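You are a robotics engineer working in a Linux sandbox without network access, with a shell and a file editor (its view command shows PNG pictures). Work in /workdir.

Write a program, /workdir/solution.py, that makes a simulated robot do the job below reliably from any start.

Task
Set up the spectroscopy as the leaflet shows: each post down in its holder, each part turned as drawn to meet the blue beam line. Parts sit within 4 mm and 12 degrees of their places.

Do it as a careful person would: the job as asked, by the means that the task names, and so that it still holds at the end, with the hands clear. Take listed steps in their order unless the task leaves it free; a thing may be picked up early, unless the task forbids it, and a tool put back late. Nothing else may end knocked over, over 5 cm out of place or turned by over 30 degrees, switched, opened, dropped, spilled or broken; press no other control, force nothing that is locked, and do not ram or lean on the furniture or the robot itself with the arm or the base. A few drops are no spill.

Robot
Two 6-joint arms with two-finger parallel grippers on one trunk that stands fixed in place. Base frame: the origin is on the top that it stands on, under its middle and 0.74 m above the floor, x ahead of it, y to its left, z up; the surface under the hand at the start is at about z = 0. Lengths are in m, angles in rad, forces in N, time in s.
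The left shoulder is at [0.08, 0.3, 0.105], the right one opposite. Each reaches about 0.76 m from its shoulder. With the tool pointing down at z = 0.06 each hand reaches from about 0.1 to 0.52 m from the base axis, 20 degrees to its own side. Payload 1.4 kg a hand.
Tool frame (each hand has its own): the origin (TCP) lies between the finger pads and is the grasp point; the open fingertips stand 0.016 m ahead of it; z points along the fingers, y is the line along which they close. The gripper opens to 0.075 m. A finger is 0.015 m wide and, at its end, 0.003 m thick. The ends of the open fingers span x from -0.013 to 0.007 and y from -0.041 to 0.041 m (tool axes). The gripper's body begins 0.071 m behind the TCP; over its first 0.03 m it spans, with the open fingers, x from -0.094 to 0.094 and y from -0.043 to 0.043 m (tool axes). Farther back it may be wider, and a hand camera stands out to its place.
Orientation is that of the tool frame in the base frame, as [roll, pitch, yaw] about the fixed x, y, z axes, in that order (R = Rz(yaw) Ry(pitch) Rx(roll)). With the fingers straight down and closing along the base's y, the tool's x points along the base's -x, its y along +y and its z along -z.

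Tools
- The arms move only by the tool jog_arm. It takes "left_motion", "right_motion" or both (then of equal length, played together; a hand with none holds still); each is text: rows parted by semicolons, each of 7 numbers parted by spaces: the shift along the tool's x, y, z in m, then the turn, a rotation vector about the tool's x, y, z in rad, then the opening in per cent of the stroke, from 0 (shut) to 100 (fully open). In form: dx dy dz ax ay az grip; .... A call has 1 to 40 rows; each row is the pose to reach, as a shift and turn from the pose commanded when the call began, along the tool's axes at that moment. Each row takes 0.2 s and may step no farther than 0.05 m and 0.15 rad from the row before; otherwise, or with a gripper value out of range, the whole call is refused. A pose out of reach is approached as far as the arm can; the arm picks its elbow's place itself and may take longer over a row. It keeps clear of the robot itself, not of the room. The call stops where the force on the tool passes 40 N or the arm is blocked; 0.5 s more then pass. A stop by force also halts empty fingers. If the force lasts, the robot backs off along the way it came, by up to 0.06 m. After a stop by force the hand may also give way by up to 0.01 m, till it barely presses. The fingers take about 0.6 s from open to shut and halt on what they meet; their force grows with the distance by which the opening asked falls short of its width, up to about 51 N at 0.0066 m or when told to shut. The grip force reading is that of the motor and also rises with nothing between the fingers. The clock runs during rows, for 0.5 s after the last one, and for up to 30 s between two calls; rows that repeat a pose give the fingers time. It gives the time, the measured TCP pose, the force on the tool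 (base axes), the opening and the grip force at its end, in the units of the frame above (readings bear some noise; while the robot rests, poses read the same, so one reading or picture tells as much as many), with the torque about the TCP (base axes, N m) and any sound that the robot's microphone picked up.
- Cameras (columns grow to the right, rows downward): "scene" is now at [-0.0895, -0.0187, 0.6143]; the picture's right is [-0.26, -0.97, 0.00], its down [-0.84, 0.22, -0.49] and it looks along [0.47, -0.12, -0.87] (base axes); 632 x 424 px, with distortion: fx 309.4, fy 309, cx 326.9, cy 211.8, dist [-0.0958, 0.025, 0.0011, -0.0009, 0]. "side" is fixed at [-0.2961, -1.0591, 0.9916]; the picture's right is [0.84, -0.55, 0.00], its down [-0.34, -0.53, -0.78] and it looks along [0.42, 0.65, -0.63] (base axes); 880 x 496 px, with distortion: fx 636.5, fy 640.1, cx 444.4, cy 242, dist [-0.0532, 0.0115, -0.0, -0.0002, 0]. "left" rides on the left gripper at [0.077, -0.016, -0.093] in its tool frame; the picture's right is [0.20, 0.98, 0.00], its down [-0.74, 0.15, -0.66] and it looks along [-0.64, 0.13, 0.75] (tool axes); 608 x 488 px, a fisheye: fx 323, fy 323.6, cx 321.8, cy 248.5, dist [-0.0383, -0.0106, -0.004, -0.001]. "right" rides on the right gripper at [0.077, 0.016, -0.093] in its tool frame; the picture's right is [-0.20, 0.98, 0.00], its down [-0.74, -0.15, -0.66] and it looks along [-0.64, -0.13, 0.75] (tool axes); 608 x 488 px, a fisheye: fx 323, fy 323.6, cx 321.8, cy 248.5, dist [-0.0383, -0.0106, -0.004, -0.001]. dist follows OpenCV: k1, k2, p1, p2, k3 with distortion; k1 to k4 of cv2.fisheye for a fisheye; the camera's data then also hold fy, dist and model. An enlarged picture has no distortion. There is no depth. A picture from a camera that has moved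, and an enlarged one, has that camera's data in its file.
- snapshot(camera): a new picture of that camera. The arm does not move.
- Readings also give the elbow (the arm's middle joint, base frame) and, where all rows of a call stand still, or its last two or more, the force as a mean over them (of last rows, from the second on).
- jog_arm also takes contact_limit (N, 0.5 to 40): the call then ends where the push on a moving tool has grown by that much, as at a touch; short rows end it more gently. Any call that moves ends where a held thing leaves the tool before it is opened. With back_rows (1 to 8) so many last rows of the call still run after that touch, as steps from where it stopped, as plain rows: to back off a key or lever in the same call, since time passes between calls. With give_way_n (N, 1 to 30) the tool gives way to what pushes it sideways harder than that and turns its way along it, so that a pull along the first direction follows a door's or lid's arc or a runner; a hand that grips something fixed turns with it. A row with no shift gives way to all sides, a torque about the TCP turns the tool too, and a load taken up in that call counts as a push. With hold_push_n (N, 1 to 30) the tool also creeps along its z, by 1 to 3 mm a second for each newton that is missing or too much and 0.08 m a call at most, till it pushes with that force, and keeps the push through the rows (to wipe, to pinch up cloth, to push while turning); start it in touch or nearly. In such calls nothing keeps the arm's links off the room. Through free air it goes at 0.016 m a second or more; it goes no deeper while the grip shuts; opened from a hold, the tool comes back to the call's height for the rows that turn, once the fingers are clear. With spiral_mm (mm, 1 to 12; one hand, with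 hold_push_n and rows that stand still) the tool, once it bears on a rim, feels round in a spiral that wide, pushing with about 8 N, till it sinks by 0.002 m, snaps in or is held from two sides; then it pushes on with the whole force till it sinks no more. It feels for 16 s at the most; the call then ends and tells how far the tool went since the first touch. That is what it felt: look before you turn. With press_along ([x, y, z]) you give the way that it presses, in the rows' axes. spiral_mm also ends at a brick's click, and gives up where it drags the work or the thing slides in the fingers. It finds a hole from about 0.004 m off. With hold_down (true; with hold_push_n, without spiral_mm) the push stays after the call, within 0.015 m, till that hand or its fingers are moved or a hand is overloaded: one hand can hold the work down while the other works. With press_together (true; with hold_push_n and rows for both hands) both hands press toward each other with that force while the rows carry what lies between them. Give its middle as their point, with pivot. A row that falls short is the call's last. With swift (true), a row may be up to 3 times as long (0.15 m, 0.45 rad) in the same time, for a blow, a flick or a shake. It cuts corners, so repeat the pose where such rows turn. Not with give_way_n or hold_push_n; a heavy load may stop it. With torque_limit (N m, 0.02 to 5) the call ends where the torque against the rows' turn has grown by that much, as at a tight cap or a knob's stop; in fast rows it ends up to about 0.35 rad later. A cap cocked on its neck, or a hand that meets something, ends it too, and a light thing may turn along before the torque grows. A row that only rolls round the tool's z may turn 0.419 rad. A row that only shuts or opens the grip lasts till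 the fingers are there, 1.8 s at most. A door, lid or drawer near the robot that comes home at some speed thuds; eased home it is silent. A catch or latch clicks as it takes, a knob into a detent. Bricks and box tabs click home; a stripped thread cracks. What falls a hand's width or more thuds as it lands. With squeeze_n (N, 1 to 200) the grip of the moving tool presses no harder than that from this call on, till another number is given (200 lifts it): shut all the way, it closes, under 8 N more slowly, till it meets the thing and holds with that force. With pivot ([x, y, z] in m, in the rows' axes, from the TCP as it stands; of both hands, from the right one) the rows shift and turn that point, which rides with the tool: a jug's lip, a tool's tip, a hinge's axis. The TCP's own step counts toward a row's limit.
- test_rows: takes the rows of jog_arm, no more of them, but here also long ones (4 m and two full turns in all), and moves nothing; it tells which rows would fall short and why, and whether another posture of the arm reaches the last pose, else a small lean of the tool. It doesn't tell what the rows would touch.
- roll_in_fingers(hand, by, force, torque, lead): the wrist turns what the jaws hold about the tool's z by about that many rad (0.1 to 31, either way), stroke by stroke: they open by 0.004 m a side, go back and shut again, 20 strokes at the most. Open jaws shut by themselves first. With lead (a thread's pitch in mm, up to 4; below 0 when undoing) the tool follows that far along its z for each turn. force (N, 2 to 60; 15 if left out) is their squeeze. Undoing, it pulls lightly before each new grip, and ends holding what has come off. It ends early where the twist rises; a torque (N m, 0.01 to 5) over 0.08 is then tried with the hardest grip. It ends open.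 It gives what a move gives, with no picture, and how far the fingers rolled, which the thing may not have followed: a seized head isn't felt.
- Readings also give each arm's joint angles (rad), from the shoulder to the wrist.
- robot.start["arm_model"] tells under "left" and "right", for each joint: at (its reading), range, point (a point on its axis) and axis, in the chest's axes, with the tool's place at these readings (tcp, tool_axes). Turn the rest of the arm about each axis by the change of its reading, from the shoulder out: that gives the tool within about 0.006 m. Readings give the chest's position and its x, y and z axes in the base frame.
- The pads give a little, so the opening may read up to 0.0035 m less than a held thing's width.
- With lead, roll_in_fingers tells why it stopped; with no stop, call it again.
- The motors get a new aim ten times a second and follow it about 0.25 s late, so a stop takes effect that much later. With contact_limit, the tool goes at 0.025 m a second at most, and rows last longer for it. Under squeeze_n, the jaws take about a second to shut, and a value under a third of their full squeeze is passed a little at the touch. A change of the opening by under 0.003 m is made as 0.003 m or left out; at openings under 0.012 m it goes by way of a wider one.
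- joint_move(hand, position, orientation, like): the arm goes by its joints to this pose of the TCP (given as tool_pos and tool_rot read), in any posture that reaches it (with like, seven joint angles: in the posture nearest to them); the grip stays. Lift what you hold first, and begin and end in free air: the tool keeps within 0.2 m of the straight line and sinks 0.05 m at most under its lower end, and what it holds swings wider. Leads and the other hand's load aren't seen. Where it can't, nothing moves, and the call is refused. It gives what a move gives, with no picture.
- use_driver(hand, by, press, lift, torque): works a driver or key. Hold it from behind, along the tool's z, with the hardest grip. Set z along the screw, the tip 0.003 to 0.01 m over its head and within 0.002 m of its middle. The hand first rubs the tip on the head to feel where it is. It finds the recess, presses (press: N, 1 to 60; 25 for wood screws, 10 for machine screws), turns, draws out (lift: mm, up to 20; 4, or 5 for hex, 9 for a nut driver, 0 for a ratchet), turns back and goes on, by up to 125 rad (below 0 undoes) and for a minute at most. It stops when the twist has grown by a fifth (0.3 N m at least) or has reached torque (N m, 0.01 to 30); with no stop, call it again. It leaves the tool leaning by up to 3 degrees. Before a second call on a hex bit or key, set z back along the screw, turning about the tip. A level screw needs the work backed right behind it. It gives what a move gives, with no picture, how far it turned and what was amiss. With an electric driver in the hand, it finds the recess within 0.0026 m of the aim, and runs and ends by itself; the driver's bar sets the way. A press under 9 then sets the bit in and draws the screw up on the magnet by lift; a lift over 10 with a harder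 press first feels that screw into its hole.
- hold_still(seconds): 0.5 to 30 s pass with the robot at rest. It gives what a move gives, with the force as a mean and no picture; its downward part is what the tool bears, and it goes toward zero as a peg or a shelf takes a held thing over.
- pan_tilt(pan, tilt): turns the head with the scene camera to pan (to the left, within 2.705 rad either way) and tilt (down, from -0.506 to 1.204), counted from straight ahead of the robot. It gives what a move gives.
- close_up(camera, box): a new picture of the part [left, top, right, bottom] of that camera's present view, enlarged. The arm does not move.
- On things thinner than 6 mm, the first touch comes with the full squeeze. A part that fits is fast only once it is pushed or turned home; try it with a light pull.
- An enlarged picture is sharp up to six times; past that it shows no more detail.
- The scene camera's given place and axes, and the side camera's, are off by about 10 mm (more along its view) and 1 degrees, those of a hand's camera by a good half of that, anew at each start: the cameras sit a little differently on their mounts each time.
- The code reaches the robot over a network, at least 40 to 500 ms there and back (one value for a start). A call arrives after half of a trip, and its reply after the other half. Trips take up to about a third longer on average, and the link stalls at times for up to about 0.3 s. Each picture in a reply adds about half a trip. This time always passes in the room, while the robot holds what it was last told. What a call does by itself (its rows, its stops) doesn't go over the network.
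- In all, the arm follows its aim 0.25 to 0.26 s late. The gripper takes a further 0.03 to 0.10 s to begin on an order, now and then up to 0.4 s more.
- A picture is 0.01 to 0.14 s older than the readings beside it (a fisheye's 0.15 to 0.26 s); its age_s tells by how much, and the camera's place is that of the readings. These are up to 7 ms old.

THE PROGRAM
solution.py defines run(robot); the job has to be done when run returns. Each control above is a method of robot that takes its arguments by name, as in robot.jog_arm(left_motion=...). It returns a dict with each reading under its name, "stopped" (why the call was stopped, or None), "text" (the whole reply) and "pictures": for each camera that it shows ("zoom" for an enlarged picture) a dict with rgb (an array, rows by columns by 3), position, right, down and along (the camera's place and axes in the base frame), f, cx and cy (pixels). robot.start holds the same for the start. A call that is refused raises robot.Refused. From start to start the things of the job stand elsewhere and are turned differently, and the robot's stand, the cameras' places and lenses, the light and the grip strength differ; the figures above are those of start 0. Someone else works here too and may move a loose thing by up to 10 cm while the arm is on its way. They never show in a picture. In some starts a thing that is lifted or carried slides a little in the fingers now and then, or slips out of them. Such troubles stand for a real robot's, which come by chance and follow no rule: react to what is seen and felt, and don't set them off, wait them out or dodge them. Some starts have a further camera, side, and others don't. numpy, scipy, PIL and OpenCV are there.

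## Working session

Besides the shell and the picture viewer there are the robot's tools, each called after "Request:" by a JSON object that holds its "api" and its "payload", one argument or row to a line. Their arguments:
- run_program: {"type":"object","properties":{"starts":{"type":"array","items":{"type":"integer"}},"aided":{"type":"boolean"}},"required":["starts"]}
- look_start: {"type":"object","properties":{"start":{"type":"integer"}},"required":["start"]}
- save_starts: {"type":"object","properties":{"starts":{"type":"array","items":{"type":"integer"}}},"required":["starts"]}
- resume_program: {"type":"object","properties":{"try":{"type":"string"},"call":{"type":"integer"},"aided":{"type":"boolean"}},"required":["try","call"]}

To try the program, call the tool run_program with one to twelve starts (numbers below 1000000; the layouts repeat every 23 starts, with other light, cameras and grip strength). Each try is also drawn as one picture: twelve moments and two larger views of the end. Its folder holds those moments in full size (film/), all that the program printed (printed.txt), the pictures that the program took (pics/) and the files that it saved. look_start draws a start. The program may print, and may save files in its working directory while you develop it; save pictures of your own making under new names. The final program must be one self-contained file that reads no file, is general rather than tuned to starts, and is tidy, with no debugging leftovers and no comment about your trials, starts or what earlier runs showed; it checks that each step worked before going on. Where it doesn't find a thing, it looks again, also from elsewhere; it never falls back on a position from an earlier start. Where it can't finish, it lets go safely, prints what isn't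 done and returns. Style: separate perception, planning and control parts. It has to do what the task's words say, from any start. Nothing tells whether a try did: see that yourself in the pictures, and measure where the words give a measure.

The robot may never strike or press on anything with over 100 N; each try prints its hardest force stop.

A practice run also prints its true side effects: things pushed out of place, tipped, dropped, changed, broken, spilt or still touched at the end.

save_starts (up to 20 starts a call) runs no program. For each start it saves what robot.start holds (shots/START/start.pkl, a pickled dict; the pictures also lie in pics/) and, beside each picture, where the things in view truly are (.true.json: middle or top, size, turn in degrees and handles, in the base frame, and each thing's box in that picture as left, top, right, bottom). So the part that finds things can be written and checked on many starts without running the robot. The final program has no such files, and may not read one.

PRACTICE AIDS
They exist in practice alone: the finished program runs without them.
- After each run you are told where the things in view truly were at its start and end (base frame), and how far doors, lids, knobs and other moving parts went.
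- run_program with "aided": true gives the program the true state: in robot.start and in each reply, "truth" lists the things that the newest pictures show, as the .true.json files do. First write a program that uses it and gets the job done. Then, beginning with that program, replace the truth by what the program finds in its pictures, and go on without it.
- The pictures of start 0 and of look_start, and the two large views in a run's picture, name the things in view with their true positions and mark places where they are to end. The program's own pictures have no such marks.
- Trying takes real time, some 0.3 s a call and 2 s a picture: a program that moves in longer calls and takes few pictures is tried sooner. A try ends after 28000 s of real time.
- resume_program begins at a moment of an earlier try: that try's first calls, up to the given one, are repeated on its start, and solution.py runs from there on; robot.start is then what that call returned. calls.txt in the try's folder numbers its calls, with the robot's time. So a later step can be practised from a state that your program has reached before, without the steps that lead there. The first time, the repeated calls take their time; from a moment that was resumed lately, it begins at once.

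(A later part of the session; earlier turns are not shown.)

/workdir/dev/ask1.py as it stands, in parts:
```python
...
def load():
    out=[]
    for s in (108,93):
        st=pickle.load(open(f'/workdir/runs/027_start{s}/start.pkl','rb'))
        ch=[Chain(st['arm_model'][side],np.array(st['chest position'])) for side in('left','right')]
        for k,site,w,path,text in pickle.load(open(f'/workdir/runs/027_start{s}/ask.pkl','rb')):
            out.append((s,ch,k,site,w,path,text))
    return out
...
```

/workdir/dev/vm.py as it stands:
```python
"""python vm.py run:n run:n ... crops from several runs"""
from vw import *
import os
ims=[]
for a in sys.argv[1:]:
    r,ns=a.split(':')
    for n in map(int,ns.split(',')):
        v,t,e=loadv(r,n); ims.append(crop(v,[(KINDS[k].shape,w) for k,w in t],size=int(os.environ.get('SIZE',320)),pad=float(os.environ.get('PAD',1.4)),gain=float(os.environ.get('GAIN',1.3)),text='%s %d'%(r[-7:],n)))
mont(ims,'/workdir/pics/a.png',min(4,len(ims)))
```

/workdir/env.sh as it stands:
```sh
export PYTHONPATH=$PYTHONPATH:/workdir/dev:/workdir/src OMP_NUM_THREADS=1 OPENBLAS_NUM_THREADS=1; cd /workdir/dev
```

```bash
cd /workdir; . ./env.sh; ls; ls ../runs/031_start138 | grep -v "^v"; grep -n "STEPS\|HOLDERS\|STAGES" -A12 ../src/parts.py | sed -n 1,70p
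```

```text
__pycache__
a8_0.txt
a8_1.txt
acc.py
an_body.py
an_body2.py
an_body3.py
an_dither.py
ask1.py
ask10.py
ask2.pkl
ask2.py
ask2b.py
ask3.py
ask4.py
ask5.py
ask6.py
ask7.npz
ask7.py
ask8.py
ask8_0.pkl
ask8_1.pkl
ask9.py
ask9_0.pkl
bears.py
bias.py
bias2.py
board0.py
build.py
cal0.py
cal1.py
cal2.py
cam0.py
collect_survey.py
e1.py
e2.py
e3.py
e4.py
e5.py
e6.py
e7.py
e8.py
e9.py
ed.py
exp_ask.py
exp_ask2.py
exp_body.py
exp_dither.py
exp_peck.py
exp_survey.py
exp_survey0.py
fitdims.py
fitfinger.py
fithold.py
fp.py
full.py
hc.py
hv.py
ih.py
ih2.py
ih3.py
init_parts.py
j4.py
j4b.py
j4c.py
lag.py
lg.sh
load.py
mont.py
near.py
pc.py
pecks.py
pm.py
rig.py
rp.py
sl.py
st.py
stiff.pkl
stiff.py
sv.py
t1.py
t10.py
t11.py
t12.py
t13.py
t14.py
t15.py
t16.py
t2.py
t3.py
t4.py
t5.py
t6.py
t7.py
t8.py
t9.py
tracer.py
truth.py
vm.py
vw.py
why.py
wrapper.py
x1.py
x10.py
x11.py
x12.py
x13.py
x14.py
x2.py
x3.py
x4.py
x5.py
x6.py
x7.py
x8.py
x9.py
calls.txt
film
film.png
log.txt
moves.pkl
pics
printed.txt
solution.py
standpoints.pkl
start.pkl
world0.pkl
161:STEPS = {name: (KINDS["mirror" if "mirror" in name else name], seat, degrees) for name, seat, degrees in (
162-    ("end mirror", (-128, 72), -90), ("cradle", (-42, 72), 0), ("cube table", (42, 72), 0),
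163-    ("back mirror", (121, 88), 135), ("front mirror", (121, -88), 45), ("detector", (42, 0), 0),
164-    ("cube", (65, "cube table"), 0), ("cell", (63.1, "cradle"), 0),
165-    ("iris", (38, -72), 90), ("waveplate", (-38, -72), 90), ("collimator", (-115, -72), -90),
166-    ("jacket", (61.4, "cradle", "cell"), 0))}
167:STAGES = [list(STEPS)[first:first + 4] for first in range(0, len(STEPS), 4)]
168:HOLDERS = np.array([seat for kind, seat, _ in STEPS.values() if kind.has_post]) * MM
169-
170-PLATE = Shape([block((-150, 150), (-112.5, 112.5), (8, 20.7), "grey")], spacing=8 * MM)
171-HOLDER = Shape([rod(2, (0, 0), (20.7, 55.7), 12, "black")], spacing=4 * MM)
172:BOARD = Shape(PLATE.pieces + [rod(2, seat / MM, (20.7, 55.7), 12, "black", sides=12) for seat in HOLDERS],
173-              spacing=5 * MM)
174-STANDS = [Shape([block((-x, x), (-y, y), (0, 26), "black")], spacing=6 * MM) for x, y in ((68, 103), (66, 60))]
175-CELL_REST = Shape([block((-28, 28), (-19, 19), (0, 4.4), "black")] + vees((19, 28), 4.4, "black"))
176-STANDS.append(CELL_REST)
177-IN_STAND, ON_CELL_REST = 4 * MM, 7.3 * MM
178-LOADED_CELL_REST = Shape(CELL_REST.pieces + [(corners + Z * ON_CELL_REST, paint)
179-                                             for corners, paint in KINDS["cell"].shape.pieces])
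180-LEAN = turn(Y * np.radians(28))
181-LEAFLET = Shape([solid([LEAN @ (x, y, z) for x in (0, 2) for y in (-210, 210) for z in (1, 302)], "grey")],
182-                [outline([LEAN @ corner for corner in ((0, -y, 7), (0, y, 7), (0, y, z), (0, -y, z))], LEAN @ -X)
183-                 for y, z in ((202, 140), (67.5, 271))], spacing=12 * MM)
184-
```

View /workdir/runs/031_start142/film.png

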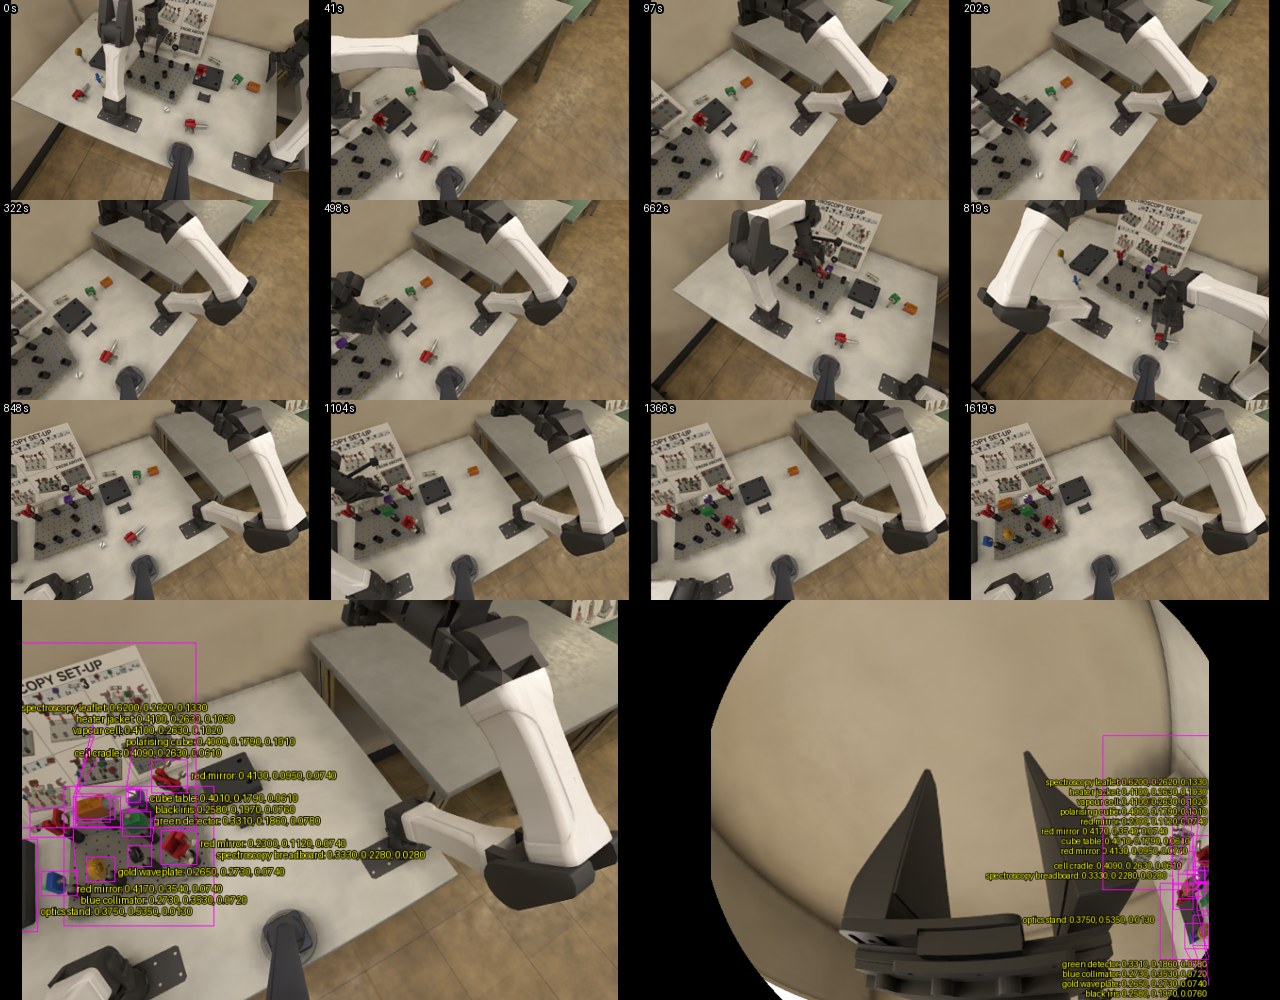

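```bash
cd /workdir; . ./env.sh; for r in 159; do grep -v " mv \|cand\|calshot\|dots\|registered\|holders" ../runs/031_start$r/log.txt | grep -B14 -A8 "PRINT.*slipped" | cut -c1-165; done
```

```text
[ 324  332]   update cube table 0.63 sight 1.00 [0. 0. 0.] [-0.1 -0.1  0. ] at [ 39.9 152.4  35. ] v015_cubetable
[ 330  342]  closed cube table width 31.3 of 32.0 [-0.5 -1.   0.6] [-0.2  0.1 -0. ]
[ 334  345]   inhand 0.52 0.52 [ 0.3  0.1 -0.1] [-0.5 -0.1  0.2] v016_held
[ 335  345]    route 17 lack 3.3
[ 343  354]   inhand 0.57 0.57 [-0.2 -0.1  0.1] [ 0.2 -0.3 -0.1] v017_held
[ 346  357]   inhand 0.62 0.62 [-0.  -0.   0.1] [-0.  0.  0.] v018_held
[ 357  369]  down to 20.0 [ 0.2  0.1 22.1] [ 0.5 -0.2 -0.2] F [-0.5 -0.6 -0.4]
[ 360  372]  down to -2.5 [-0.   0.3 -0.1] [ 0.4 -0.2 -0.1] F [ 1.   0.2 -0.5]
[ 364  378]   update cube table 0.63 sight 0.81 [ 0.   0.2 -0.4] [-0.4 -0.1 -0.5] at [ 326.1 -148.1   60.3] v019_cubetable
[ 367  378] PLAN back mirror 17.5 L w50/66/66 lean 0/0 table, R w50/66/66 lean 45/45 H3, R~ w44/60/60 lean 0/0 goal
[ 376  395]   update mirror 0.47 sight 0.97 [0. 0. 0.] [0.6 0.2 0. ] at [211.  363.5  22. ] v020_mirror
[ 380  400]   update mirror 0.48 sight 0.96 [0. 0. 0.] [0.3 0.  0. ] at [211.  363.5  22. ] v021_mirror
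[ 385  409]  closed mirror width 50.6 of 50.7 [-0.7 -0.2 -0. ] [ 0.1 -0.   0.1]
[ 389  412]   inhand 0.55 0.55 [ 0.  -0.1 -0.2] [-0.1 -0.4  0.3] v022_held
[ 394  418] PRINT the mirror slipped out of the fingers
[ 417  424] world 3 1 []
[ 417  424]      mirror [ 495.9 -353.    22. ] [ 1. -0.  0.] -111
[ 417  424]      cube table [ 326.1 -148.1   60.3] [-0. -0.  1.] 91
[ 417  424]      detector [ 424.1 -526.8   52.6] [0. 0. 1.] 94
[ 417  424]      collimator [320.7 100.5  46. ] [ 0. -0.  1.] 172
[ 417  424]      cell [ 259.6 -491.6   12.7] [-0. -0.  1.] 89
[ 417  424]      jacket [ 176.7 -455.6   16.1] [0. 0. 1.] 121
[ 417  424]      cube [ 361.7 -493.5   10.2] [0. 0. 1.] 151
[ 417  424]      mirror [320.7  24.6  74.2] [-0.  0.  1.] -178
[ 417  424]      waveplate [83.  -4.4 48. ] [ 0. -0.  1.] 48
[ 417  424]      cradle [324.1 -64.8  61.4] [-0. -0.  1.] 92
[ 417  424]      iris [ 152.6 -376.2   50.5] [-0. -0.  1.] 91
[ 417  424]      mirror [235.  444.1  22.1] [ 1.  0. -0.] 143
[ 420  424] PLAN back mirror 17.9 L w40/56/56 lean 0/0 table, L w50/66/66 lean 30/60 H8, R w40/56/56 lean 15/15 goal
[ 427  450]   update mirror 0.52 sight 1.00 [0. 0. 0.] [ 0.7 -0.  -0. ] at [235.  444.1  22.1] v023_mirror
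[ 431  456]   update mirror 0.57 sight 1.00 [0. 0. 0.] [ 0.4  0.2 -0. ] at [235.  444.1  22.1] v024_mirror
[ 435  462]  closed mirror width 39.9 of 40.8 [-0.2  0.2 -0.1] [-0.1 -0.1  0.3]
[ 439  465]   inhand 0.67 0.67 [ 1.3  0.  -0.7] [-0.4  0.5 -0.3] v025_held
[ 444  471] PRINT the mirror slipped out of the fingers
[ 463  476] world 3 1 []
[ 463  476]      mirror [ 495.9 -353.    22. ] [ 1. -0.  0.] -111
[ 463  476]      cube table [ 326.1 -148.1   60.3] [-0. -0.  1.] 91
[ 463  476]      detector [ 424.1 -526.8   52.6] [0. 0. 1.] 94
[ 463  476]      collimator [320.7 100.5  46. ] [ 0. -0.  1.] 172
[ 463  476]      cell [ 259.6 -491.6   12.7] [-0. -0.  1.] 89
[ 463  476]      jacket [ 176.7 -455.6   16.1] [0. 0. 1.] 121
[ 463  476]      cube [ 361.7 -493.5   10.2] [0. 0. 1.] 151
```

```bash
cd /workdir; . ./env.sh; grep -n "v021_mirror" -A 12 ../runs/031_start159/log.txt | cut -c1-260;  grep -n "v024_mirror" -A 10 ../runs/031_start159/log.txt | cut -c1-260; grep -v " mv \|cand\|calshot\|dots\|registered\|holders" ../runs/031_start159/log.txt | grep -A24 "^\[ 463  476\]      cube \[" | cut -c1-165; python vm.py 031_start159:22,25
```

```text
220:[ 380  400]   update mirror 0.48 sight 0.96 [0. 0. 0.] [0.3 0.  0. ] at [211.  363.5  22. ] v021_mirror
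221-[ 382  404]    mv l 15 d 37.4 err [-0.7 -1.6 -0.4] [-0.3  0.2 -0. ] F [-0.2 -1.1 -1. ] w 66.4   
222-[ 383  407]    mv l 8 d 1.8 err [-0.5 -0.3  0.1] [ 0.1 -0.   0.1] F [1.4 0.6 0.1] w 66.4   
223-[ 384  408]    mv l 2 d 0.0 err [-0.1  0.1 -0.1] [-0. -0.  0.] F [-0.2 -0.5  0.5] w 50.6   
224-[ 385  409]    mv l 1 d 0.0 err [-0.1  0.1 -0.1] [-0. -0.  0.] F [-0.5 -1.2  0. ] w 50.6   
225-[ 385  409]  closed mirror width 50.6 of 50.7 [-0.7 -0.2 -0. ] [ 0.1 -0.   0.1]
226-[ 388  412]    mv l 13 d 30.0 err [ 0.7  1.1 -1.5] [ 0.5  0.1 -0.2] F [-1.2  0.  -2. ] w 50.6   
227-[ 389  412]   inhand 0.55 0.55 [ 0.  -0.1 -0.2] [-0.1 -0.4  0.3] v022_held
228-[ 393  416]    mv l 30 d 148.2 err [-18.2 105.2  -1.8] [-12.4  -0.7 145.1] F [ 1.1  1.3 -0.7] w 7.6  !! stopped in row 6 (left hand): the held thing left the tool; the commanded pose is now the measured one | ['stopped in row 6 (left hand): the held thing 
229-[ 393  417]    mv l 2 d 0.0 err [ 0.6  1.  -0.5] [ 0.1 -0.   0.1] F [-0.2  0.1 -0.4] w 0.0   
230-[ 394  418]    mv l 1 d 0.0 err [ 0.6  1.  -0.5] [ 0.1 -0.   0.1] F [0.  0.6 0.7] w 0.0   
231-[ 394  418] PRINT the mirror slipped out of the fingers
232-[ 397  424]    mv l 28 d 287.7 err [-1.  -1.1 -0.7] [-0.1  0.3 -0.2] F [0.2 1.3 0.5] w 0.0   
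255:[ 431  456]   update mirror 0.57 sight 1.00 [0. 0. 0.] [ 0.4  0.2 -0. ] at [235.  444.1  22.1] v024_mirror
256-[ 433  460]    mv l 14 d 36.5 err [-0.4  0.  -0.1] [-0.2 -0.1  0.4] F [-0.7 -0.8 -0.9] w 56.9   
257-[ 434  461]    mv l 2 d 0.0 err [ 0.3  0.2 -0. ] [ 0.1  0.  -0.1] F [-0.6  0.2 -0.1] w 39.9   
258-[ 435  462]    mv l 1 d 0.0 err [ 0.3  0.3 -0. ] [ 0.1  0.  -0.1] F [-0.8 -0.4 -0.4] w 39.9   
259-[ 435  462]  closed mirror width 39.9 of 40.8 [-0.2  0.2 -0.1] [-0.1 -0.1  0.3]
260-[ 438  465]    mv l 12 d 30.1 err [ 0.7 -0.  -2.7] [ 0. -0. -0.] F [ 0.2  1.  -1.3] w 39.9   
261-[ 439  465]   inhand 0.67 0.67 [ 1.3  0.  -0.7] [-0.4  0.5 -0.3] v025_held
262-[ 443  470]    mv l 25 d 175.2 err [-91.4 124.7  94.5] [  4.4   1.6 -35.6] F [-2.2 -0.8  0.6] w 0.0  !! stopped in row 6 (left hand): the held thing left the tool; the commanded pose is now the measured one | ['stopped in row 6 (left hand): the held thing 
263-[ 444  470]    mv l 2 d 0.0 err [-0.3 -0.   0.4] [-0. -0.  0.] F [-1.  -0.2 -0.3] w 0.0   
264-[ 444  471]    mv l 1 d 0.0 err [-0.3 -0.   0.4] [-0. -0.  0.] F [-0.1  0.2  0.2] w 0.0   
265-[ 444  471] PRINT the mirror slipped out of the fingers
[ 463  476]      cube [ 361.7 -493.5   10.2] [0. 0. 1.] 151
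[ 463  476]      mirror [320.7  24.6  74.2] [-0.  0.  1.] -178
[ 463  476]      waveplate [83.  -4.4 48. ] [ 0. -0.  1.] 48
[ 463  476]      cradle [324.1 -64.8  61.4] [-0. -0.  1.] 92
[ 463  476]      iris [ 152.6 -376.2   50.5] [-0. -0.  1.] 91
[ 463  476]      mirror [274.5 453.4  22.1] [ 1.  0. -0.] 164
[ 465  476] PLAN back mirror 18.1 R w50/66/66 lean 15/15 table, R w50/66/66 lean 45/45 H3, R~ w44/60/60 lean 0/0 goal
[ 471  501]   update mirror 0.47 sight 1.00 [0. 0. 0.] [-0.2 -0.2 -0.1] at [ 495.9 -353.    22. ] v026_mirror
[ 474  507]   update mirror 0.44 sight 1.00 [0. 0. 0.] [-0.1 -0.2  0.1] at [ 495.9 -353.    22. ] v027_mirror
[ 479  515]  closed mirror width 50.6 of 50.7 [-0.4 -0.1  0.8] [-0.1  0.   0. ]
[ 483  519]   inhand 0.57 0.57 [-0.4  0.2  1.3] [-0.6 -0.6  1. ] v028_held
[ 495  530]   inhand 0.50 0.50 [ 0.4  0.2 -0.8] [-0.1  0.3 -0.1] v029_held
[ 500  534]   inhand 0.49 0.49 [-0.1  0.   0.1] [0.  0.1 0.2] v030_held
[ 511  549]  down to -2.5 [0.6 1.5 1.2] [ 0.4 -0.  -0. ] F [ 0.8  2.4 -0.1]
[ 513  551]  down to -2.5 [0.2 0.7 0.5] [ 0.4 -0.1 -0. ] F [ 0.5 -0.7 -1.2]
[ 517  557]   update mirror 0.45 sight 0.97 [ 1.2  0.8 -0.1] [0.5 0.8 0. ] at [161.2 110.8  21.9] v031_mirror
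[ 517  557] PLAN back mirror 11.3 R w50/66/66 lean 44/45 H3, R~ w44/60/60 lean 0/0 goal
[ 519  559]    route 63 lack -0.5
[ 528  576]   update mirror 0.37 sight 0.99 [-1.   1.4 -0.1] [-0.5 -0.5 -0.2] at [160.1 112.1  21.9] v032_mirror
[ 531  582]   update mirror 0.41 sight 0.99 [-0.2  0.1  0.2] [ 0.  -0.1 -0.4] at [160.  112.3  22.1] v033_mirror
[ 537  593]  closed mirror width 50.8 of 50.7 [-0.4  0.1  0.7] [-0.   0.  -0.2]
[ 541  596]   inhand 0.46 0.46 [-0.1  0.5  0.2] [-0.1 -0.2 -0.3] v034_held
[ 551  606]   inhand 0.49 0.49 [0.  0.  0.2] [0.1 0.  0.1] v035_held
[ 555  609]   inhand 0.48 0.48 [ 0.   0.1 -0.1] [ 0.1 -0.  -0. ] v036_held
[ 564  617]  down to 26.5 [-0.4  0.3 27.5] [ 0.1  0.2 -0.2] F [ 0.1 -0.6  0. ]
```

```bash
cd /workdir; . ./env.sh; grep -v " mv \|cand\|calshot\|dots\|registered\|holders\|^\[.*\]      " ../runs/031_start142/log.txt | cut -c1-150 | awk '/PRINT/{p=1} p' | head -135
```

```text
[ 477  472] PRINT the arm would come too near the robot at the mirror
[ 477  472] PLAN back mirror 10.8 L w44/60/60 lean 0/0 H3, L~ w44/60/60 lean 0/0 goal
[ 482  479]   update mirror 0.43 sight 0.94 [ 0.5 -0.1  0.1] [-0.4  0.4 -0.4] at [408.   99.1  74.2] v028_mirror
[ 482  479]    refused (row 1: joint 4 at its end (1 is at the shoulder); short by 0.008 m and 0.052 rad; another
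[ 482  479] PRINT the arm would come too near the robot at the mirror
[ 482  479] PLAN back mirror 11.1 L w50/66/66 lean 14/15 H3, L~ w50/66/66 lean 0/0 goal
[ 487  486]   update mirror 0.31 sight 0.95 [-0.6 -0.1  0.3] [-0.2 -0.2 -0.3] at [407.4  99.   74.4] v029_mirror
[ 491  492]   update mirror 0.37 sight 0.96 [-0.2 -0.3  0.2] [-0.3 -0.1 -0. ] at [407.2  98.7  74.7] v030_mirror
[ 495  498]  closed mirror width 50.4 of 50.7 [0.3 0.2 1.5] [-0.  -0.1  0. ]
[ 500  502]   inhand 0.35 0.35 [ 0.8 -0.1 -0.3] [ 0.3  0.5 -0.2] v031_held
[ 513  514]   inhand 0.32 0.32 [-0.7  0.7  0.2] [-0.6 -0.4 -0. ] v032_held
[ 517  518]   inhand 0.34 0.34 [-0.1 -0.2 -0.1] [ 0.2 -0.1  0.1] v033_held
[ 529  530]   inhand 0.35 0.35 [ 0.  0. -0.] [-0.  -0.1  0.1] v034_held
[ 534  534]   inhand 0.36 0.36 [-0.2  0.  -0. ] [-0.  -0.2 -0.2] v035_held
[ 538  538]   inhand 0.34 0.34 [ 0.1 -0.  -0. ] [-0.   0.   0.1] v036_held
[ 542  541]   inhand 0.35 0.35 [-0.  0. -0.] [ 0. -0.  0.] v037_held
[ 549  544]   inhand 0.36 0.36 [-0.1 -0.   0. ] [ 0.  -0.1 -0.2] v038_held
[ 554  548]   inhand 0.36 0.36 [ 0.  -0.1 -0. ] [ 0.1 -0.   0.1] v039_held
[ 559  551]   inhand 0.36 0.36 [0.1 0.  0.1] [0.  0.2 0.1] v040_held
[ 566  558]   inhand 0.37 0.37 [ 0.1 -0.  -0. ] [-0.   0.1 -0. ] v041_held
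[ 570  561]   inhand 0.36 0.36 [-0.  0.  0.] [-0. -0. -0.] v042_held
[ 574  564]   inhand 0.35 0.35 [-0.2  0.  -0.1] [-0.1 -0.3 -0.1] v043_held
[ 579  569]   inhand 0.34 0.34 [ 0.1 -0.   0.1] [0.1 0.3 0.3] v044_held
[ 583  572]   inhand 0.38 0.38 [-0.1 -0.   0. ] [-0.  -0.1 -0.2] v045_held
[ 587  575]   inhand 0.37 0.37 [-0.   0.  -0.1] [-0.1 -0.1 -0.2] v046_held
[ 592  579]   inhand 0.37 0.37 [-0.2 -0.1  0. ] [ 0.2 -0.1  0.1] v047_held
[ 598  583]   inhand 0.36 0.36 [-0.   0.   0.2] [ 0.   0.1 -0. ] v048_held
[ 602  586]   inhand 0.36 0.36 [ 0.3 -0.1 -0.3] [-0.1 -0.1  0.1] v049_held
[ 611  594]   inhand 0.39 0.39 [-0.3  0.   0.2] [ 0.1 -0.2 -0. ] v050_held
[ 616  598]   inhand 0.37 0.37 [ 0.1 -0.  -0.1] [ 0.1  0.1 -0. ] v051_held
[ 622  602]   inhand 0.36 0.36 [0.  0.1 0.2] [-0.1  0.2  0. ] v052_held
[ 625  605]   inhand 0.39 0.39 [ 0.2 -0.2 -0.3] [ 0.1 -0.1  0.1] v053_held
[ 629  608]   inhand 0.37 0.37 [-0.1  0.   0.2] [ 0.   0.  -0.1] v054_held
[ 633  611]   inhand 0.38 0.38 [-0.1  0.   0. ] [-0.   0.1  0. ] v055_held
[ 638  616] PRINT the mirror did not go in
[ 654  623] boards [(9.388225272843504e-05, 0.00032891604257501313), (0.0002679363266286888, 8.986254698295833e-05)]
[ 654  623] PLAN back mirror 10.9 L w50/0/66 lean 15/15 H3, L~ w50/66/66 lean 0/0 goal
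[ 664  637]   inhand 0.38 0.38 [ 1.8  0.1 -0.2] [-0.3  1.2 -0.1] v056_held
[ 668  641]   inhand 0.33 0.33 [-0.3 -0.2 -0.1] [ 0.1 -0.5  0.2] v057_held
[ 674  647]  down to 20.0 [-9.6 -0.9 29.8] [-0.5  1.4  0.2] F [ 4.4 -1.4  3.8]
[ 675  648] PRINT the hand was held up with the mirror
[ 675  648] PLAN back mirror 9.0 L w50/0/66 lean 14/14 H5, L w50/66/66 lean 0/0 goal
[ 681  653]   inhand 0.39 0.39 [ 0.5 -0.  -0.2] [ 0.1  0.5 -0.5] v058_held
[ 687  659]   inhand 0.38 0.38 [-0.3  0.1  0.2] [-0.1 -0.1  0.4] v059_held
[ 701  676]  down to 20.0 [ 2.5 -3.6 26.4] [-0.9 -1.   0.2] F [0.2 0.1 1.3]
[ 704  678] bear [ 1.8 -3.4 25.8]
[ 706  680] bear [ 0.9 -3.6 26.2]
[ 710  683]   inhand 0.39 0.39 [ 0.5  0.5 -2.5] [-0.2 -0.8 -0. ] v060_held
[ 716  690]  down to 20.0 [ 2.3 -5.4 28.4] [-1.  -0.9  0.1] F [0.3 1.1 4. ]
[ 718  693] bear [ 1.6 -5.  28.4]
[ 722  696]   inhand 0.40 0.40 [ 0.1 -0.  -0.1] [0.  0.1 0.1] v061_held
[ 727  703]  down to 20.0 [-1.1  0.6 21.5] [-0.2 -0.1 -0.2] F [ 0.   0.6 -1.1]
[ 730  706]  down to -2.5 [-0.7 -0.7  1.1] [-0.4 -0.2 -0.1] F [ 0.7  1.4 -0.8]
[ 735  712]   update mirror 0.34 sight 0.95 [ 0.2 -0.2  0.5] [0.1 0.1 0.1] at [332.7 184.   74.7] v062_mirror
[ 735  712] PLAN back mirror 4.8 L w50/66/66 lean 0/0 goal
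[ 741  723]   update mirror 0.46 sight 0.94 [-0.1  0.1 -0.4] [-0.1 -0.4 -0.2] at [332.6 184.1  74.2] v063_mirror
[ 744  727]   update mirror 0.44 sight 0.94 [-0.  0.  0.] [-0.1  0.2 -0. ] at [332.6 184.1  74.3] v064_mirror
[ 748  734]  closed mirror width 50.9 of 50.7 [ 0.5  0.6 -0. ] [0.  0.2 0.1]
[ 753  737]   inhand 0.49 0.49 [-0.1 -0.3 -0.3] [ 0.  -0.2 -0.3] v065_held
[ 759  743]   inhand 0.43 0.43 [-0.1 -0.2 -0. ] [-0.1  0.4  0.7] v066_held
[ 764  747]   inhand 0.42 0.42 [-0.2  0.2  0.3] [-0.  -0.2 -0.5] v067_held
[ 768  751]   inhand 0.45 0.45 [ 0.1 -0.  -0. ] [ 0.  -0.1 -0. ] v068_held
[ 773  754]   inhand 0.46 0.46 [-0. -0.  0.] [ 0.  0. -0.] v069_held
[ 777  758]   inhand 0.46 0.46 [-0.1  0.1  0. ] [-0.1 -0.  -0.1] v070_held
[ 781  761]   inhand 0.44 0.44 [ 0.  -0.1 -0. ] [ 0.  -0.   0.1] v071_held
[ 786  765]   inhand 0.44 0.44 [-0.  0.  0.] [-0.  0. -0.] v072_held
[ 790  769]   inhand 0.44 0.44 [ 0.1  0.  -0.2] [-0.1  0.   0. ] v073_held
[ 795  772]   inhand 0.45 0.45 [-0.   0.   0.1] [-0.1 -0.  -0. ] v074_held
[ 799  776]   inhand 0.46 0.46 [-0.  -0.1  0. ] [0.1 0.1 0. ] v075_held
[ 803  778]   inhand 0.47 0.47 [-0.1  0.  -0. ] [ 0.   0.  -0.1] v076_held
[ 808  781]   inhand 0.48 0.48 [-0.  0.  0.] [-0.  0. -0.] v077_held
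[ 812  784]   inhand 0.45 0.45 [ 0.1  0.  -0. ] [-0.1  0.1  0. ] v078_held
[ 815  787]   inhand 0.44 0.44 [-0.  0.  0.] [-0. -0. -0.] v079_held
[ 821  792]  down to -2.5 [-2.1 -4.   0.1] [-0.8 -0.4  0.1] F [ 5.5 -0.9  3.1]
[ 826  796]   update mirror 0.44 sight 0.93 [ 0.3 -0.2  1. ] [-0.3  0.1  1.8] at [411.3  94.5  75.2] v080_mirror
[ 827  796] PLAN front mirror 11.8 L w44/60/60 lean 0/0 table, R w50/66/66 lean 45/45 goal
[ 827  796]    refused (row 5: joint 4 at its end (1 is at the shoulder); short by 0.008 m and 0.0 rad; no clear 
[ 828  796]    refused (row 8: joint 4 at its end (1 is at the shoulder); short by 0.014 m and 0.017 rad; no clea
[ 828  796]    refused (row 10: joint 4 at its end (1 is at the shoulder); short by 0.005 m and 0.017 rad; no cle
[ 828  796]    refused (row 9: joint 4 at its end (1 is at the shoulder); short by 0.007 m and 0.0 rad; no clear 
[ 828  796]    refused (row 7: joint 4 at its end (1 is at the shoulder); short by 0.01 m and 0.017 rad; no clear
[ 828  796]    refused (row 8: joint 4 at its end (1 is at the shoulder); short by 0.014 m and 0.035 rad; no clea
[ 828  796]    refused (row 7: joint 4 at its end (1 is at the shoulder); short by 0.013 m and 0.017 rad; no clea
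[ 828  796]    refused (row 7: joint 4 at its end (1 is at the shoulder); short by 0.013 m and 0.017 rad; no clea
[ 829  796]    refused (row 6: joint 4 at its end (1 is at the shoulder); short by 0.014 m and 0.017 rad; no clea
[ 829  796]    refused (row 7: joint 4 at its end (1 is at the shoulder); short by 0.01 m and 0.017 rad; no clear
[ 829  796]    refused (row 13: joint 4 at its end (1 is at the shoulder); short by 0.011 m and 0.017 rad; no cle
[ 829  796]    refused (row 6: joint 4 at its end (1 is at the shoulder); short by 0.009 m and 0.0 rad; no clear 
[ 829  796]    refused (row 4: joint 4 at its end (1 is at the shoulder); short by 0.026 m and 0.052 rad; no clea
[ 830  796]    refused (row 3: joint 4 at its end (1 is at the shoulder); short by 0.01 m and 0.0 rad; no clear p
[ 830  796]    refused (row 4: joint 4 at its end (1 is at the shoulder); short by 0.027 m and 0.052 rad; no clea
[ 830  796]    refused (row 4: joint 4 at its end (1 is at the shoulder); short by 0.027 m and 0.052 rad; no clea
[ 830  796]    refused (row 4: joint 4 at its end (1 is at the shoulder); short by 0.013 m and 0.017 rad; no clea
[ 830  796]    refused (row 4: joint 4 at its end (1 is at the shoulder); short by 0.014 m and 0.017 rad; no clea
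[ 831  796]    refused (row 31: joint 4 at its end (1 is at the shoulder); short by 0.005 m and 0.052 rad; no cle
[ 831  796]    refused (row 3: joint 4 at its end (1 is at the shoulder); short by 0.01 m and 0.017 rad; no clear
[ 831  796]    refused (row 14: joint 4 at its end (1 is at the shoulder); short by 0.014 m and 0.052 rad; no cle
[ 831  796]    refused (row 8: joint 4 at its end (1 is at the shoulder); short by 0.011 m and 0.017 rad; no clea
[ 831  796]    refused (row 4: joint 4 at its end (1 is at the shoulder); short by 0.026 m and 0.052 rad; no clea
[ 831  796]    refused (row 6: joint 4 at its end (1 is at the shoulder); short by 0.014 m and 0.017 rad; no clea
[ 832  796]    refused (row 5: joint 4 at its end (1 is at the shoulder); short by 0.022 m and 0.052 rad; no clea
[ 832  796]    refused (row 6: joint 4 at its end (1 is at the shoulder); short by 0.009 m and 0.0 rad; no clear 
[ 832  796]    refused (row 7: joint 4 at its end (1 is at the shoulder); short by 0.013 m and 0.017 rad; no clea
[ 832  796]    refused (row 4: joint 4 at its end (1 is at the shoulder); short by 0.013 m and 0.017 rad; no clea
[ 833  796]    refused (row 6: joint 4 at its end (1 is at the shoulder); short by 0.014 m and 0.017 rad; no clea
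[ 833  796]    refused (row 3: joint 4 at its end (1 is at the shoulder); short by 0.023 m and 0.052 rad; no clea
[ 833  796]    refused (row 6: joint 4 at its end (1 is at the shoulder); short by 0.014 m and 0.017 rad; no clea
[ 833  796]    refused (row 6: joint 4 at its end (1 is at the shoulder); short by 0.011 m and 0.017 rad; no clea
[ 833  796]    refused (row 6: joint 4 at its end (1 is at the shoulder); short by 0.009 m and 0.0 rad; no clear 
[ 834  796]    refused (row 8: joint 4 at its end (1 is at the shoulder); short by 0.017 m and 0.035 rad; no clea
[ 834  796]    refused (row 4: joint 4 at its end (1 is at the shoulder); short by 0.011 m and 0.017 rad; no clea
[ 834  796]    refused (row 4: joint 4 at its end (1 is at the shoulder); short by 0.014 m and 0.017 rad; no clea
[ 834  796]    refused (row 10: joint 4 at its end (1 is at the shoulder); short by 0.017 m and 0.035 rad; no cle
[ 834  796]    refused (row 5: joint 4 at its end (1 is at the shoulder); short by 0.014 m and 0.017 rad; no clea
[ 834  796]    refused (row 6: joint 4 at its end (1 is at the shoulder); short by 0.013 m and 0.017 rad; no clea
[ 835  796]    refused (row 9: joint 4 at its end (1 is at the shoulder); short by 0.011 m and 0.017 rad; no clea
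[ 835  796]    refused (row 5: joint 4 at its end (1 is at the shoulder); short by 0.023 m and 0.052 rad; no clea
[ 835  796]    refused (row 6: joint 4 at its end (1 is at the shoulder); short by 0.014 m and 0.017 rad; no clea
[ 835  796]    refused (row 3: joint 4 at its end (1 is at the shoulder); short by 0.025 m and 0.052 rad; no clea
[ 836  796]    refused (row 4: joint 4 at its end (1 is at the shoulder); short by 0.011 m and 0.017 rad; no clea
[ 836  796]    refused (row 7: joint 4 at its end (1 is at the shoulder); short by 0.015 m and 0.017 rad; no clea
[ 836  796]    refused (row 7: joint 4 at its end (1 is at the shoulder); short by 0.012 m and 0.017 rad; no clea
[ 836  796]    refused (row 4: joint 4 at its end (1 is at the shoulder); short by 0.01 m and 0.017 rad; no clear
[ 836  796]    refused (row 9: joint 4 at its end (1 is at the shoulder); short by 0.009 m and 0.0 rad; no clear 
[ 837  796]    refused (row 2: joint 4 at its end (1 is at the shoulder); short by 0.004 m and 0.0 rad; no clear 
[ 837  796]    refused (row 6: joint 4 at its end (1 is at the shoulder); short by 0.008 m and 0.0 rad; no clear 
[ 837  796]    refused (row 9: joint 4 at its end (1 is at the shoulder); short by 0.011 m and 0.017 rad; no clea
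[ 837  796]    refused (row 15: joint 4 at its end (1 is at the shoulder); short by 0.023 m and 0.052 rad; no cle
[ 837  796]    refused (row 4: joint 4 at its end (1 is at the shoulder); short by 0.026 m and 0.052 rad; no clea
[ 837  796]    route 176 lack 12.7
[ 837  796] PRINT there is no free path
[ 838  796] PLAN front mirror 11.9 R w40/56/56 lean 0/0 table, R w50/66/66 lean 45/45 goal
[ 845  816]   update mirror 0.55 sight 1.00 [ 0.3  0.4 -0.1] [-0.5 -0.5  1. ] at [132.8 -27.3  21.9] v081_mirror
[ 849  821]   update mirror 0.58 sight 1.00 [0.2 0.3 0.1] [0.1 0.1 0.2] at [133. -27.  22.] v082_mirror
[ 853  830]  closed mirror width 39.8 of 40.8 [0.8 0.5 0.6] [-0.  -0.1  0.3]
```

```bash
cd /workdir; . ./env.sh; grep -n "v027_\|v026_" ../runs/031_start142/log.txt | cut -c1-100; awk '/^\[ 4[5-9][0-9] |^\[ 5[0-3][0-9] /' ../runs/031_start142/log.txt | grep -v "cand\|dots\|holders" | cut -c1-330 | head -70
```

```text
256:[ 472  466]   update mirror 0.49 sight 0.89 [ 0.  -0.  -0.2] [ 0.3 -0.2 -0.3] at [407.3  99.2  7
261:[ 476  472]   update mirror 0.44 sight 0.94 [ 0.1 -0.   0. ] [ 0.1  0.  -0.2] at [407.5  99.2  7
[ 451  446]    mv l 22 d 291.5 err [0.3 0.7 2.5] [0.3 0.4 0.3] F [ 1.1  0.1 -0.9] w 50.9   
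[ 452  446]   inhand 0.54 0.54 [-0.1  0.2  0.3] [-0.4  0.2 -0.2] v024_held
[ 455  450]    mv l 11 d 10.1 err [ 0.1  0.5 -1.6] [ 0.3  0.  -0.2] F [ 0.6 -0.1 -2.1] w 50.9   
[ 457  450]   inhand 0.56 0.56 [ 0.2 -0.1 -0.2] [0.3 0.2 0.1] v025_held
[ 459  453]    mv l 8 d 1.1 err [-0.5  0.1  0.2] [0.  0.  0.1] F [ 0.  -0.6 -0.7] w 50.9   
[ 461  455]    mv l 8 d 6.7 err [0.7 1.7 1. ] [-0.1 -0.1  0.2] F [-1.4  2.9 -2.5] w 50.9   
[ 461  455]  down to 26.5 [ 0.7  1.5 27.4] [-0.1 -0.1  0.2] F [-1.4  2.9 -2.5]
[ 464  457]    mv l 10 d 11.8 err [ 6.7 -1.2  6.8] [-1.  -2.5  0.4] F [ 1.  -1.1 -0.8] w 50.9   
[ 464  457] bear [-0.   0.3 23. ]
[ 468  461]    mv l 15 d 20.0 err [0.9 0.2 1.8] [-0.2  0.1 -0.1] F [ 0.6 -1.5 -1.7] w 50.9   
[ 468  461]  down to -2.5 [ 0.6 -0.2 -0.9] [-0.2  0.2 -0. ] F [ 0.6 -1.5 -1.7]
[ 469  462]    mv l 1 d 2.0 err [0.5 1.  0.3] [ 0.1  0.1 -0.3] F [-1.1  2.8 -3.6] w 50.9   
[ 469  463]    mv l 2 d 0.0 err [0.8 1.3 0.6] [ 0.2  0.1 -0.3] F [-1.5  0.6 -0.8] w 62.9   
[ 471  466]    mv l 14 d 37.8 err [3.3 1.  3.4] [-0.2 -0.9  0.1] F [-0.7 -0.1 -0.6] w 62.9   
[ 472  466]   update mirror 0.49 sight 0.89 [ 0.  -0.  -0.2] [ 0.3 -0.2 -0.3] at [407.3  99.2  74. ] v026_mirror
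[ 472  466] PLAN back mirror 6.2 L w50/66/66 lean 0/0 goal
[ 473  468]    mv l 2 d 0.0 err [-0.1 -0.2  0.1] [-0. -0. -0.] F [ 0.3 -1.3  0.1] w 67.0   
[ 475  472]    mv l 17 d 39.4 err [14.5 -8.2  3.2] [-2.  -3.8  0. ] F [-0.2  0.3 -1.5] w 67.0   
[ 476  472]   update mirror 0.44 sight 0.94 [ 0.1 -0.   0. ] [ 0.1  0.  -0.2] at [407.5  99.2  74.1] v027_mirror
[ 477  472]    refused (row 1: joint 4 at its end (1 is at the shoulder); short by 0.007 m and 0.035 rad; another
[ 477  472] PRINT the arm would come too near the robot at the mirror
[ 477  472] PLAN back mirror 10.8 L w44/60/60 lean 0/0 H3, L~ w44/60/60 lean 0/0 goal
[ 478  474]    mv l 2 d 0.0 err [ 0.  -0.2  0.1] [-0. -0.  0.] F [ 0.   0.1 -0.8] w 60.0   
[ 480  479]    mv l 23 d 19.3 err [10.7 -8.5  2.7] [-2.1 -2.7  0.1] F [-0.8  1.  -2.6] w 60.0   
[ 482  479]   update mirror 0.43 sight 0.94 [ 0.5 -0.1  0.1] [-0.4  0.4 -0.4] at [408.   99.1  74.2] v028_mirror
[ 482  479]    refused (row 1: joint 4 at its end (1 is at the shoulder); short by 0.008 m and 0.052 rad; another
[ 482  479] PRINT the arm would come too near the robot at the mirror
[ 482  479] PLAN back mirror 11.1 L w50/66/66 lean 14/15 H3, L~ w50/66/66 lean 0/0 goal
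[ 482  480]    mv l 2 d 0.0 err [-0.1 -0.1 -0.1] [-0. -0.  0.] F [-2.2  1.6 -3.6] w 67.0   
[ 486  486]    mv l 24 d 38.5 err [-19.6   7.5  -1.4] [ 2.2  4.9 -0.1] F [ 2.1 -1.9  2.1] w 67.0   
[ 487  486]   update mirror 0.31 sight 0.95 [-0.6 -0.1  0.3] [-0.2 -0.2 -0.3] at [407.4  99.   74.4] v029_mirror
[ 489  489]    mv l 11 d 18.5 err [-6.3  8.6  0.1] [ 2.1  1.4 -0.1] F [ 0.5  0.7 -0.1] w 67.0   
[ 490  492]    mv l 10 d 10.6 err [-0.4 -0.3 -1.3] [ 0.   0.1 -0.1] F [-1.4  1.  -0.6] w 67.0   
[ 491  492]   update mirror 0.37 sight 0.96 [-0.2 -0.3  0.2] [-0.3 -0.1 -0. ] at [407.2  98.7  74.7] v030_mirror
[ 493  496]    mv l 15 d 36.8 err [-0.2  0.5  1.4] [ 0.  -0.1  0.2] F [ 0.5 -1.3  0.6] w 67.0   
[ 494  498]    mv l 2 d 0.0 err [ 0.4 -0.3  0.2] [-0.  -0.  -0.1] F [ 1.3 -1.3  1.1] w 50.4   
[ 495  498]    mv l 1 d 0.0 err [ 0.4 -0.3  0.2] [-0.  -0.  -0.1] F [ 1.2 -2.   1.2] w 50.4   
[ 495  498]  closed mirror width 50.4 of 50.7 [0.3 0.2 1.5] [-0.  -0.1  0. ]
[ 499  502]    mv l 15 d 41.2 err [-1.4 -0.1 -5.9] [ 0.1  1.  -0.2] F [-1.   0.  -1.9] w 50.4   
[ 500  502]   inhand 0.35 0.35 [ 0.8 -0.1 -0.3] [ 0.3  0.5 -0.2] v031_held
[ 508  510]    mv l 30 d 89.5 err [1.  2.  0.6] [ 0.4 -0.2  0.4] F [-4.2  0.7 -4. ] w 50.4   
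[ 512  514]    mv l 19 d 96.9 err [14.4 -1.5  2. ] [-0.3 -3.6  0.3] F [ 1.   0.1 -1.4] w 50.4   
[ 513  514]   inhand 0.32 0.32 [-0.7  0.7  0.2] [-0.6 -0.4 -0. ] v032_held
[ 516  518]    mv l 11 d 18.0 err [ 2.4 -0.8  1.1] [-0.3 -0.7  0. ] F [ 2.4  0.  -0.5] w 50.4   
[ 517  518]   inhand 0.34 0.34 [-0.1 -0.2 -0.1] [ 0.2 -0.1  0.1] v033_held
[ 520  521]    mv l 9 d 3.1 err [ 0.1 -0.8 -1. ] [-0.1 -0.4 -0.3] F [-0.5  0.  -1.8] w 50.4   
[ 522  523]    mv l 8 d 1.3 err [ 2.6 -0.3  1.1] [-0.1 -0.7  0.1] F [-1.8 -0.4 -2.7] w 50.4   
[ 523  525]    mv l 8 d 2.9 err [ 2.9 -0.6  1.3] [-0.3 -0.8  0. ] F [-1.1  0.  -1.3] w 50.4   
[ 525  528]    mv l 9 d 5.0 err [ 5.  -0.7  2.1] [-0.5 -1.6 -0.1] F [-1.  -0.6 -2.7] w 50.4   
[ 527  530]    mv l 9 d 5.4 err [ 2.4 -1.2 -2.6] [-0.1 -0.5  0.3] F [-2.1  0.2 -4. ] w 50.4   
[ 529  530]   inhand 0.35 0.35 [ 0.  0. -0.] [-0.  -0.1  0.1] v034_held
[ 531  532]    mv l 9 d 3.8 err [1.9 0.5 0.7] [-0.4 -0.9 -0.1] F [ 0.9 -1.3 -2.1] w 50.4  !! None | ['left hand out of reach, approached as far as the arm can: row 5 (row 5: joint 4 at its end (1 is at the shoulder); short by 0.008 m and 0.052 rad)'] 
[ 532  534]    mv l 9 d 4.0 err [-2.5  1.   3.6] [-1.2 -1.1 -0.4] F [ 1.3 -1.2 -1.8] w 50.4  !! None | ['left hand out of reach, approached as far as the arm can: row 5 (row 5: joint 4 at its end (1 is at the shoulder); short by 0.009 m and 0.052 rad)'] 
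[ 534  534]   inhand 0.36 0.36 [-0.2  0.  -0. ] [-0.  -0.2 -0.2] v035_held
[ 536  537]    mv l 10 d 4.0 err [-2.2  0.4  2.7] [-1.  -1.2 -0.2] F [-0.7 -0.8 -4.6] w 50.4  !! None | ['left hand out of reach, approached as far as the arm can: row 6 (row 6: joint 4 at its end (1 is at the shoulder); short by 0.009 m and 0.052 rad)'] 
[ 536  538]    mv l 11 d 5.0 err [-3.3  2.4 -1.9] [-1.  -1.1  0.1] F [-2.1  0.5 -4.1] w 50.4  !! None | ['left hand out of reach, approached as far as the arm can: row 3 (row 3: joint 4 at its end (1 is at the shoulder); short by 0.004 m and 0.017 rad)'] 
[ 538  538]   inhand 0.34 0.34 [ 0.1 -0.  -0. ] [-0.   0.   0.1] v036_held
[ 539  540]    mv l 11 d 4.4 err [-3.7  1.7 -0.9] [-0.9 -1.2  0. ] F [-1.5  1.8 -3.4] w 50.4  !! None | ['left hand out of reach, approached as far as the arm can: row 3 (row 3: joint 4 at its end (1 is at the shoulder); short by 0.003 m and 0.017 rad)'] 
```

```bash
cd /workdir; . ./env.sh; cat > j4d.py <<'EOF'
import sys,pickle,numpy as np
np.set_printoptions(precision=3,suppress=True,linewidth=200)
M=pickle.load(open('/workdir/runs/%s/moves.pkl'%sys.argv[1],'rb')); n=0
for k,(side,start,lead,path,leads,q,held,F,w) in enumerate(M):
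    e=(q-path[-1])*1e3
    if e[3]<-12 and len(path)>5 and q[3]>1.25:
        n+=1
        if n<int(sys.argv[2]): print(k,side[0],'q',q,'err',e.round(),held,round(w*1e3))
EOF
python j4d.py 031_start142 40; grep -n "joint angles\|'range'" ../runs/031_start142/calls.txt | head -3; python -c "
import pickle;s=pickle.load(open('../runs/031_start142/start.pkl','rb'));print(s['arm_model']['left']['range'])"
```

```text
130 l q [0.49  0.468 1.061 1.419 1.564 1.176] err [  1.  -5.   1. -71.   1.   2.] False 67
132 l q [ 0.589  0.523  0.937  1.408  1.562 -0.297] err [  1.  -2.  -5. -53.  -4.   3.] False 60
142 l q [0.275 0.456 1.117 1.416 1.317 1.484] err [ -2.   2.  -9. -55.  12.   1.] True 50
147 l q [0.277 0.438 1.163 1.42  1.292 1.484] err [ -2.  -5.   1. -25.  -0.  -4.] True 50
148 l q [0.28  0.44  1.178 1.421 1.293 1.495] err [  2.  -3.  16. -24.   1.   7.] True 50
149 l q [0.277 0.435 1.176 1.426 1.287 1.483] err [ -3.  -9.  12. -20.  -3.  -6.] True 50
150 l q [0.264 0.413 1.192 1.431 1.275 1.466] err [ -7. -31.  36. -26. -16. -13.] True 50
151 l q [0.261 0.411 1.193 1.428 1.274 1.466] err [ -4. -32.  41. -32. -13.  -7.] True 50
152 l q [0.263 0.41  1.196 1.425 1.275 1.474] err [ -8. -46.  80. -57. -12.  -5.] True 50
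153 l q [0.267 0.409 1.197 1.424 1.276 1.478] err [ -6. -45.  74. -52. -11.  -4.] True 50
154 l q [0.27  0.411 1.195 1.425 1.281 1.489] err [ -3. -30.  56. -46.  -6.   5.] True 50
155 l q [0.273 0.418 1.197 1.424 1.279 1.488] err [ -5. -24.  57. -48.  -7.   4.] True 50
156 l q [0.279 0.425 1.198 1.423 1.289 1.489] err [  7. -25.  57. -42.   3.  11.] True 50
157 l q [0.276 0.431 1.2   1.422 1.29  1.484] err [  5. -23.  62. -44.   5.  12.] True 50
159 l q [0.275 0.438 1.198 1.423 1.292 1.471] err [  4.   3.  12. -13.   6.  -6.] True 50
160 l q [0.274 0.438 1.192 1.422 1.277 1.481] err [ -4. -12.  24. -14.  -8.  -4.] True 50
161 l q [0.279 0.44  1.183 1.423 1.284 1.494] err [  0. -11.  16. -15.  -3.   7.] True 50
162 l q [0.273 0.439 1.182 1.424 1.283 1.478] err [ -5. -12.  15. -14.  -4. -10.] True 50
163 l q [0.275 0.432 1.187 1.423 1.278 1.483] err [ -5.  -8.  16. -20.  -9.  -7.] True 50
164 l q [0.275 0.42  1.187 1.428 1.279 1.483] err [ -4. -19.  18. -17.  -9.  -6.] True 50
165 l q [0.274 0.42  1.193 1.427 1.28  1.482] err [ 10. -33.  64. -48.  -9.   9.] True 50
166 l q [0.268 0.42  1.199 1.427 1.28  1.477] err [  5. -33.  70. -49. -10.   5.] True 50
167 l q [0.265 0.419 1.201 1.425 1.28  1.474] err [  1. -17.  37. -32.  -9.   0.] True 50
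168 l q [0.254 0.42  1.203 1.428 1.286 1.464] err [ -7. -17.  35. -25.   2.  -4.] True 50
169 l q [0.275 0.422 1.182 1.426 1.278 1.475] err [ -2. -25.  26. -24.  -5.  -9.] True 50
170 l q [0.28  0.419 1.191 1.421 1.284 1.497] err [ -3. -30.  40. -34.  -3.   5.] True 50
171 l q [0.275 0.424 1.19  1.424 1.283 1.483] err [ 11. -23.  48. -47.  -5.  11.] True 50
172 l q [0.271 0.423 1.199 1.42  1.283 1.48 ] err [ 11. -24.  52. -48.  -3.  11.] True 50
173 l q [0.27  0.432 1.196 1.423 1.284 1.479] err [  3. -27.  58. -39.  -1.   2.] True 50
174 l q [0.27  0.437 1.199 1.422 1.285 1.479] err [  3. -23.  60. -38.   0.   7.] True 50
177 l q [0.274 0.44  1.188 1.423 1.286 1.484] err [  2. -20.  35. -22.   2.   5.] True 50
178 l q [0.275 0.44  1.193 1.42  1.284 1.482] err [ -4. -20.  41. -27.  -2.   2.] True 50
183 l q [0.271 0.423 1.205 1.421 1.282 1.475] err [  2. -33.  56. -33.  -3.   3.] True 50
184 l q [0.261 0.444 1.198 1.422 1.28  1.467] err [ -0. -13.  45. -29.  -3.  -1.] True 50
187 l q [0.28  0.44  1.185 1.42  1.287 1.491] err [  0. -17.  29. -24.   4.   5.] True 50
188 l q [0.281 0.44  1.185 1.42  1.287 1.492] err [ -5. -14.  25. -20.   1.   1.] True 50
190 l q [0.291 0.442 1.188 1.425 1.285 1.494] err [  2.  -1.  15. -14.  -0.   0.] True 50
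191 l q [0.271 0.439 1.196 1.425 1.277 1.475] err [  6. -10.  28. -22.  -9.   8.] True 50
192 l q [0.258 0.439 1.199 1.424 1.278 1.464] err [  1. -10.  32. -24.  -8.  -0.] True 50
[[-2.58309, 3.01942], [-1.53589, 2.05949], [0.0, 0.0], [0.03491, 3.05433], [-1.53589, 1.53589], [0.03491, 3.10669], [-2.05949, 2.05949]]
```

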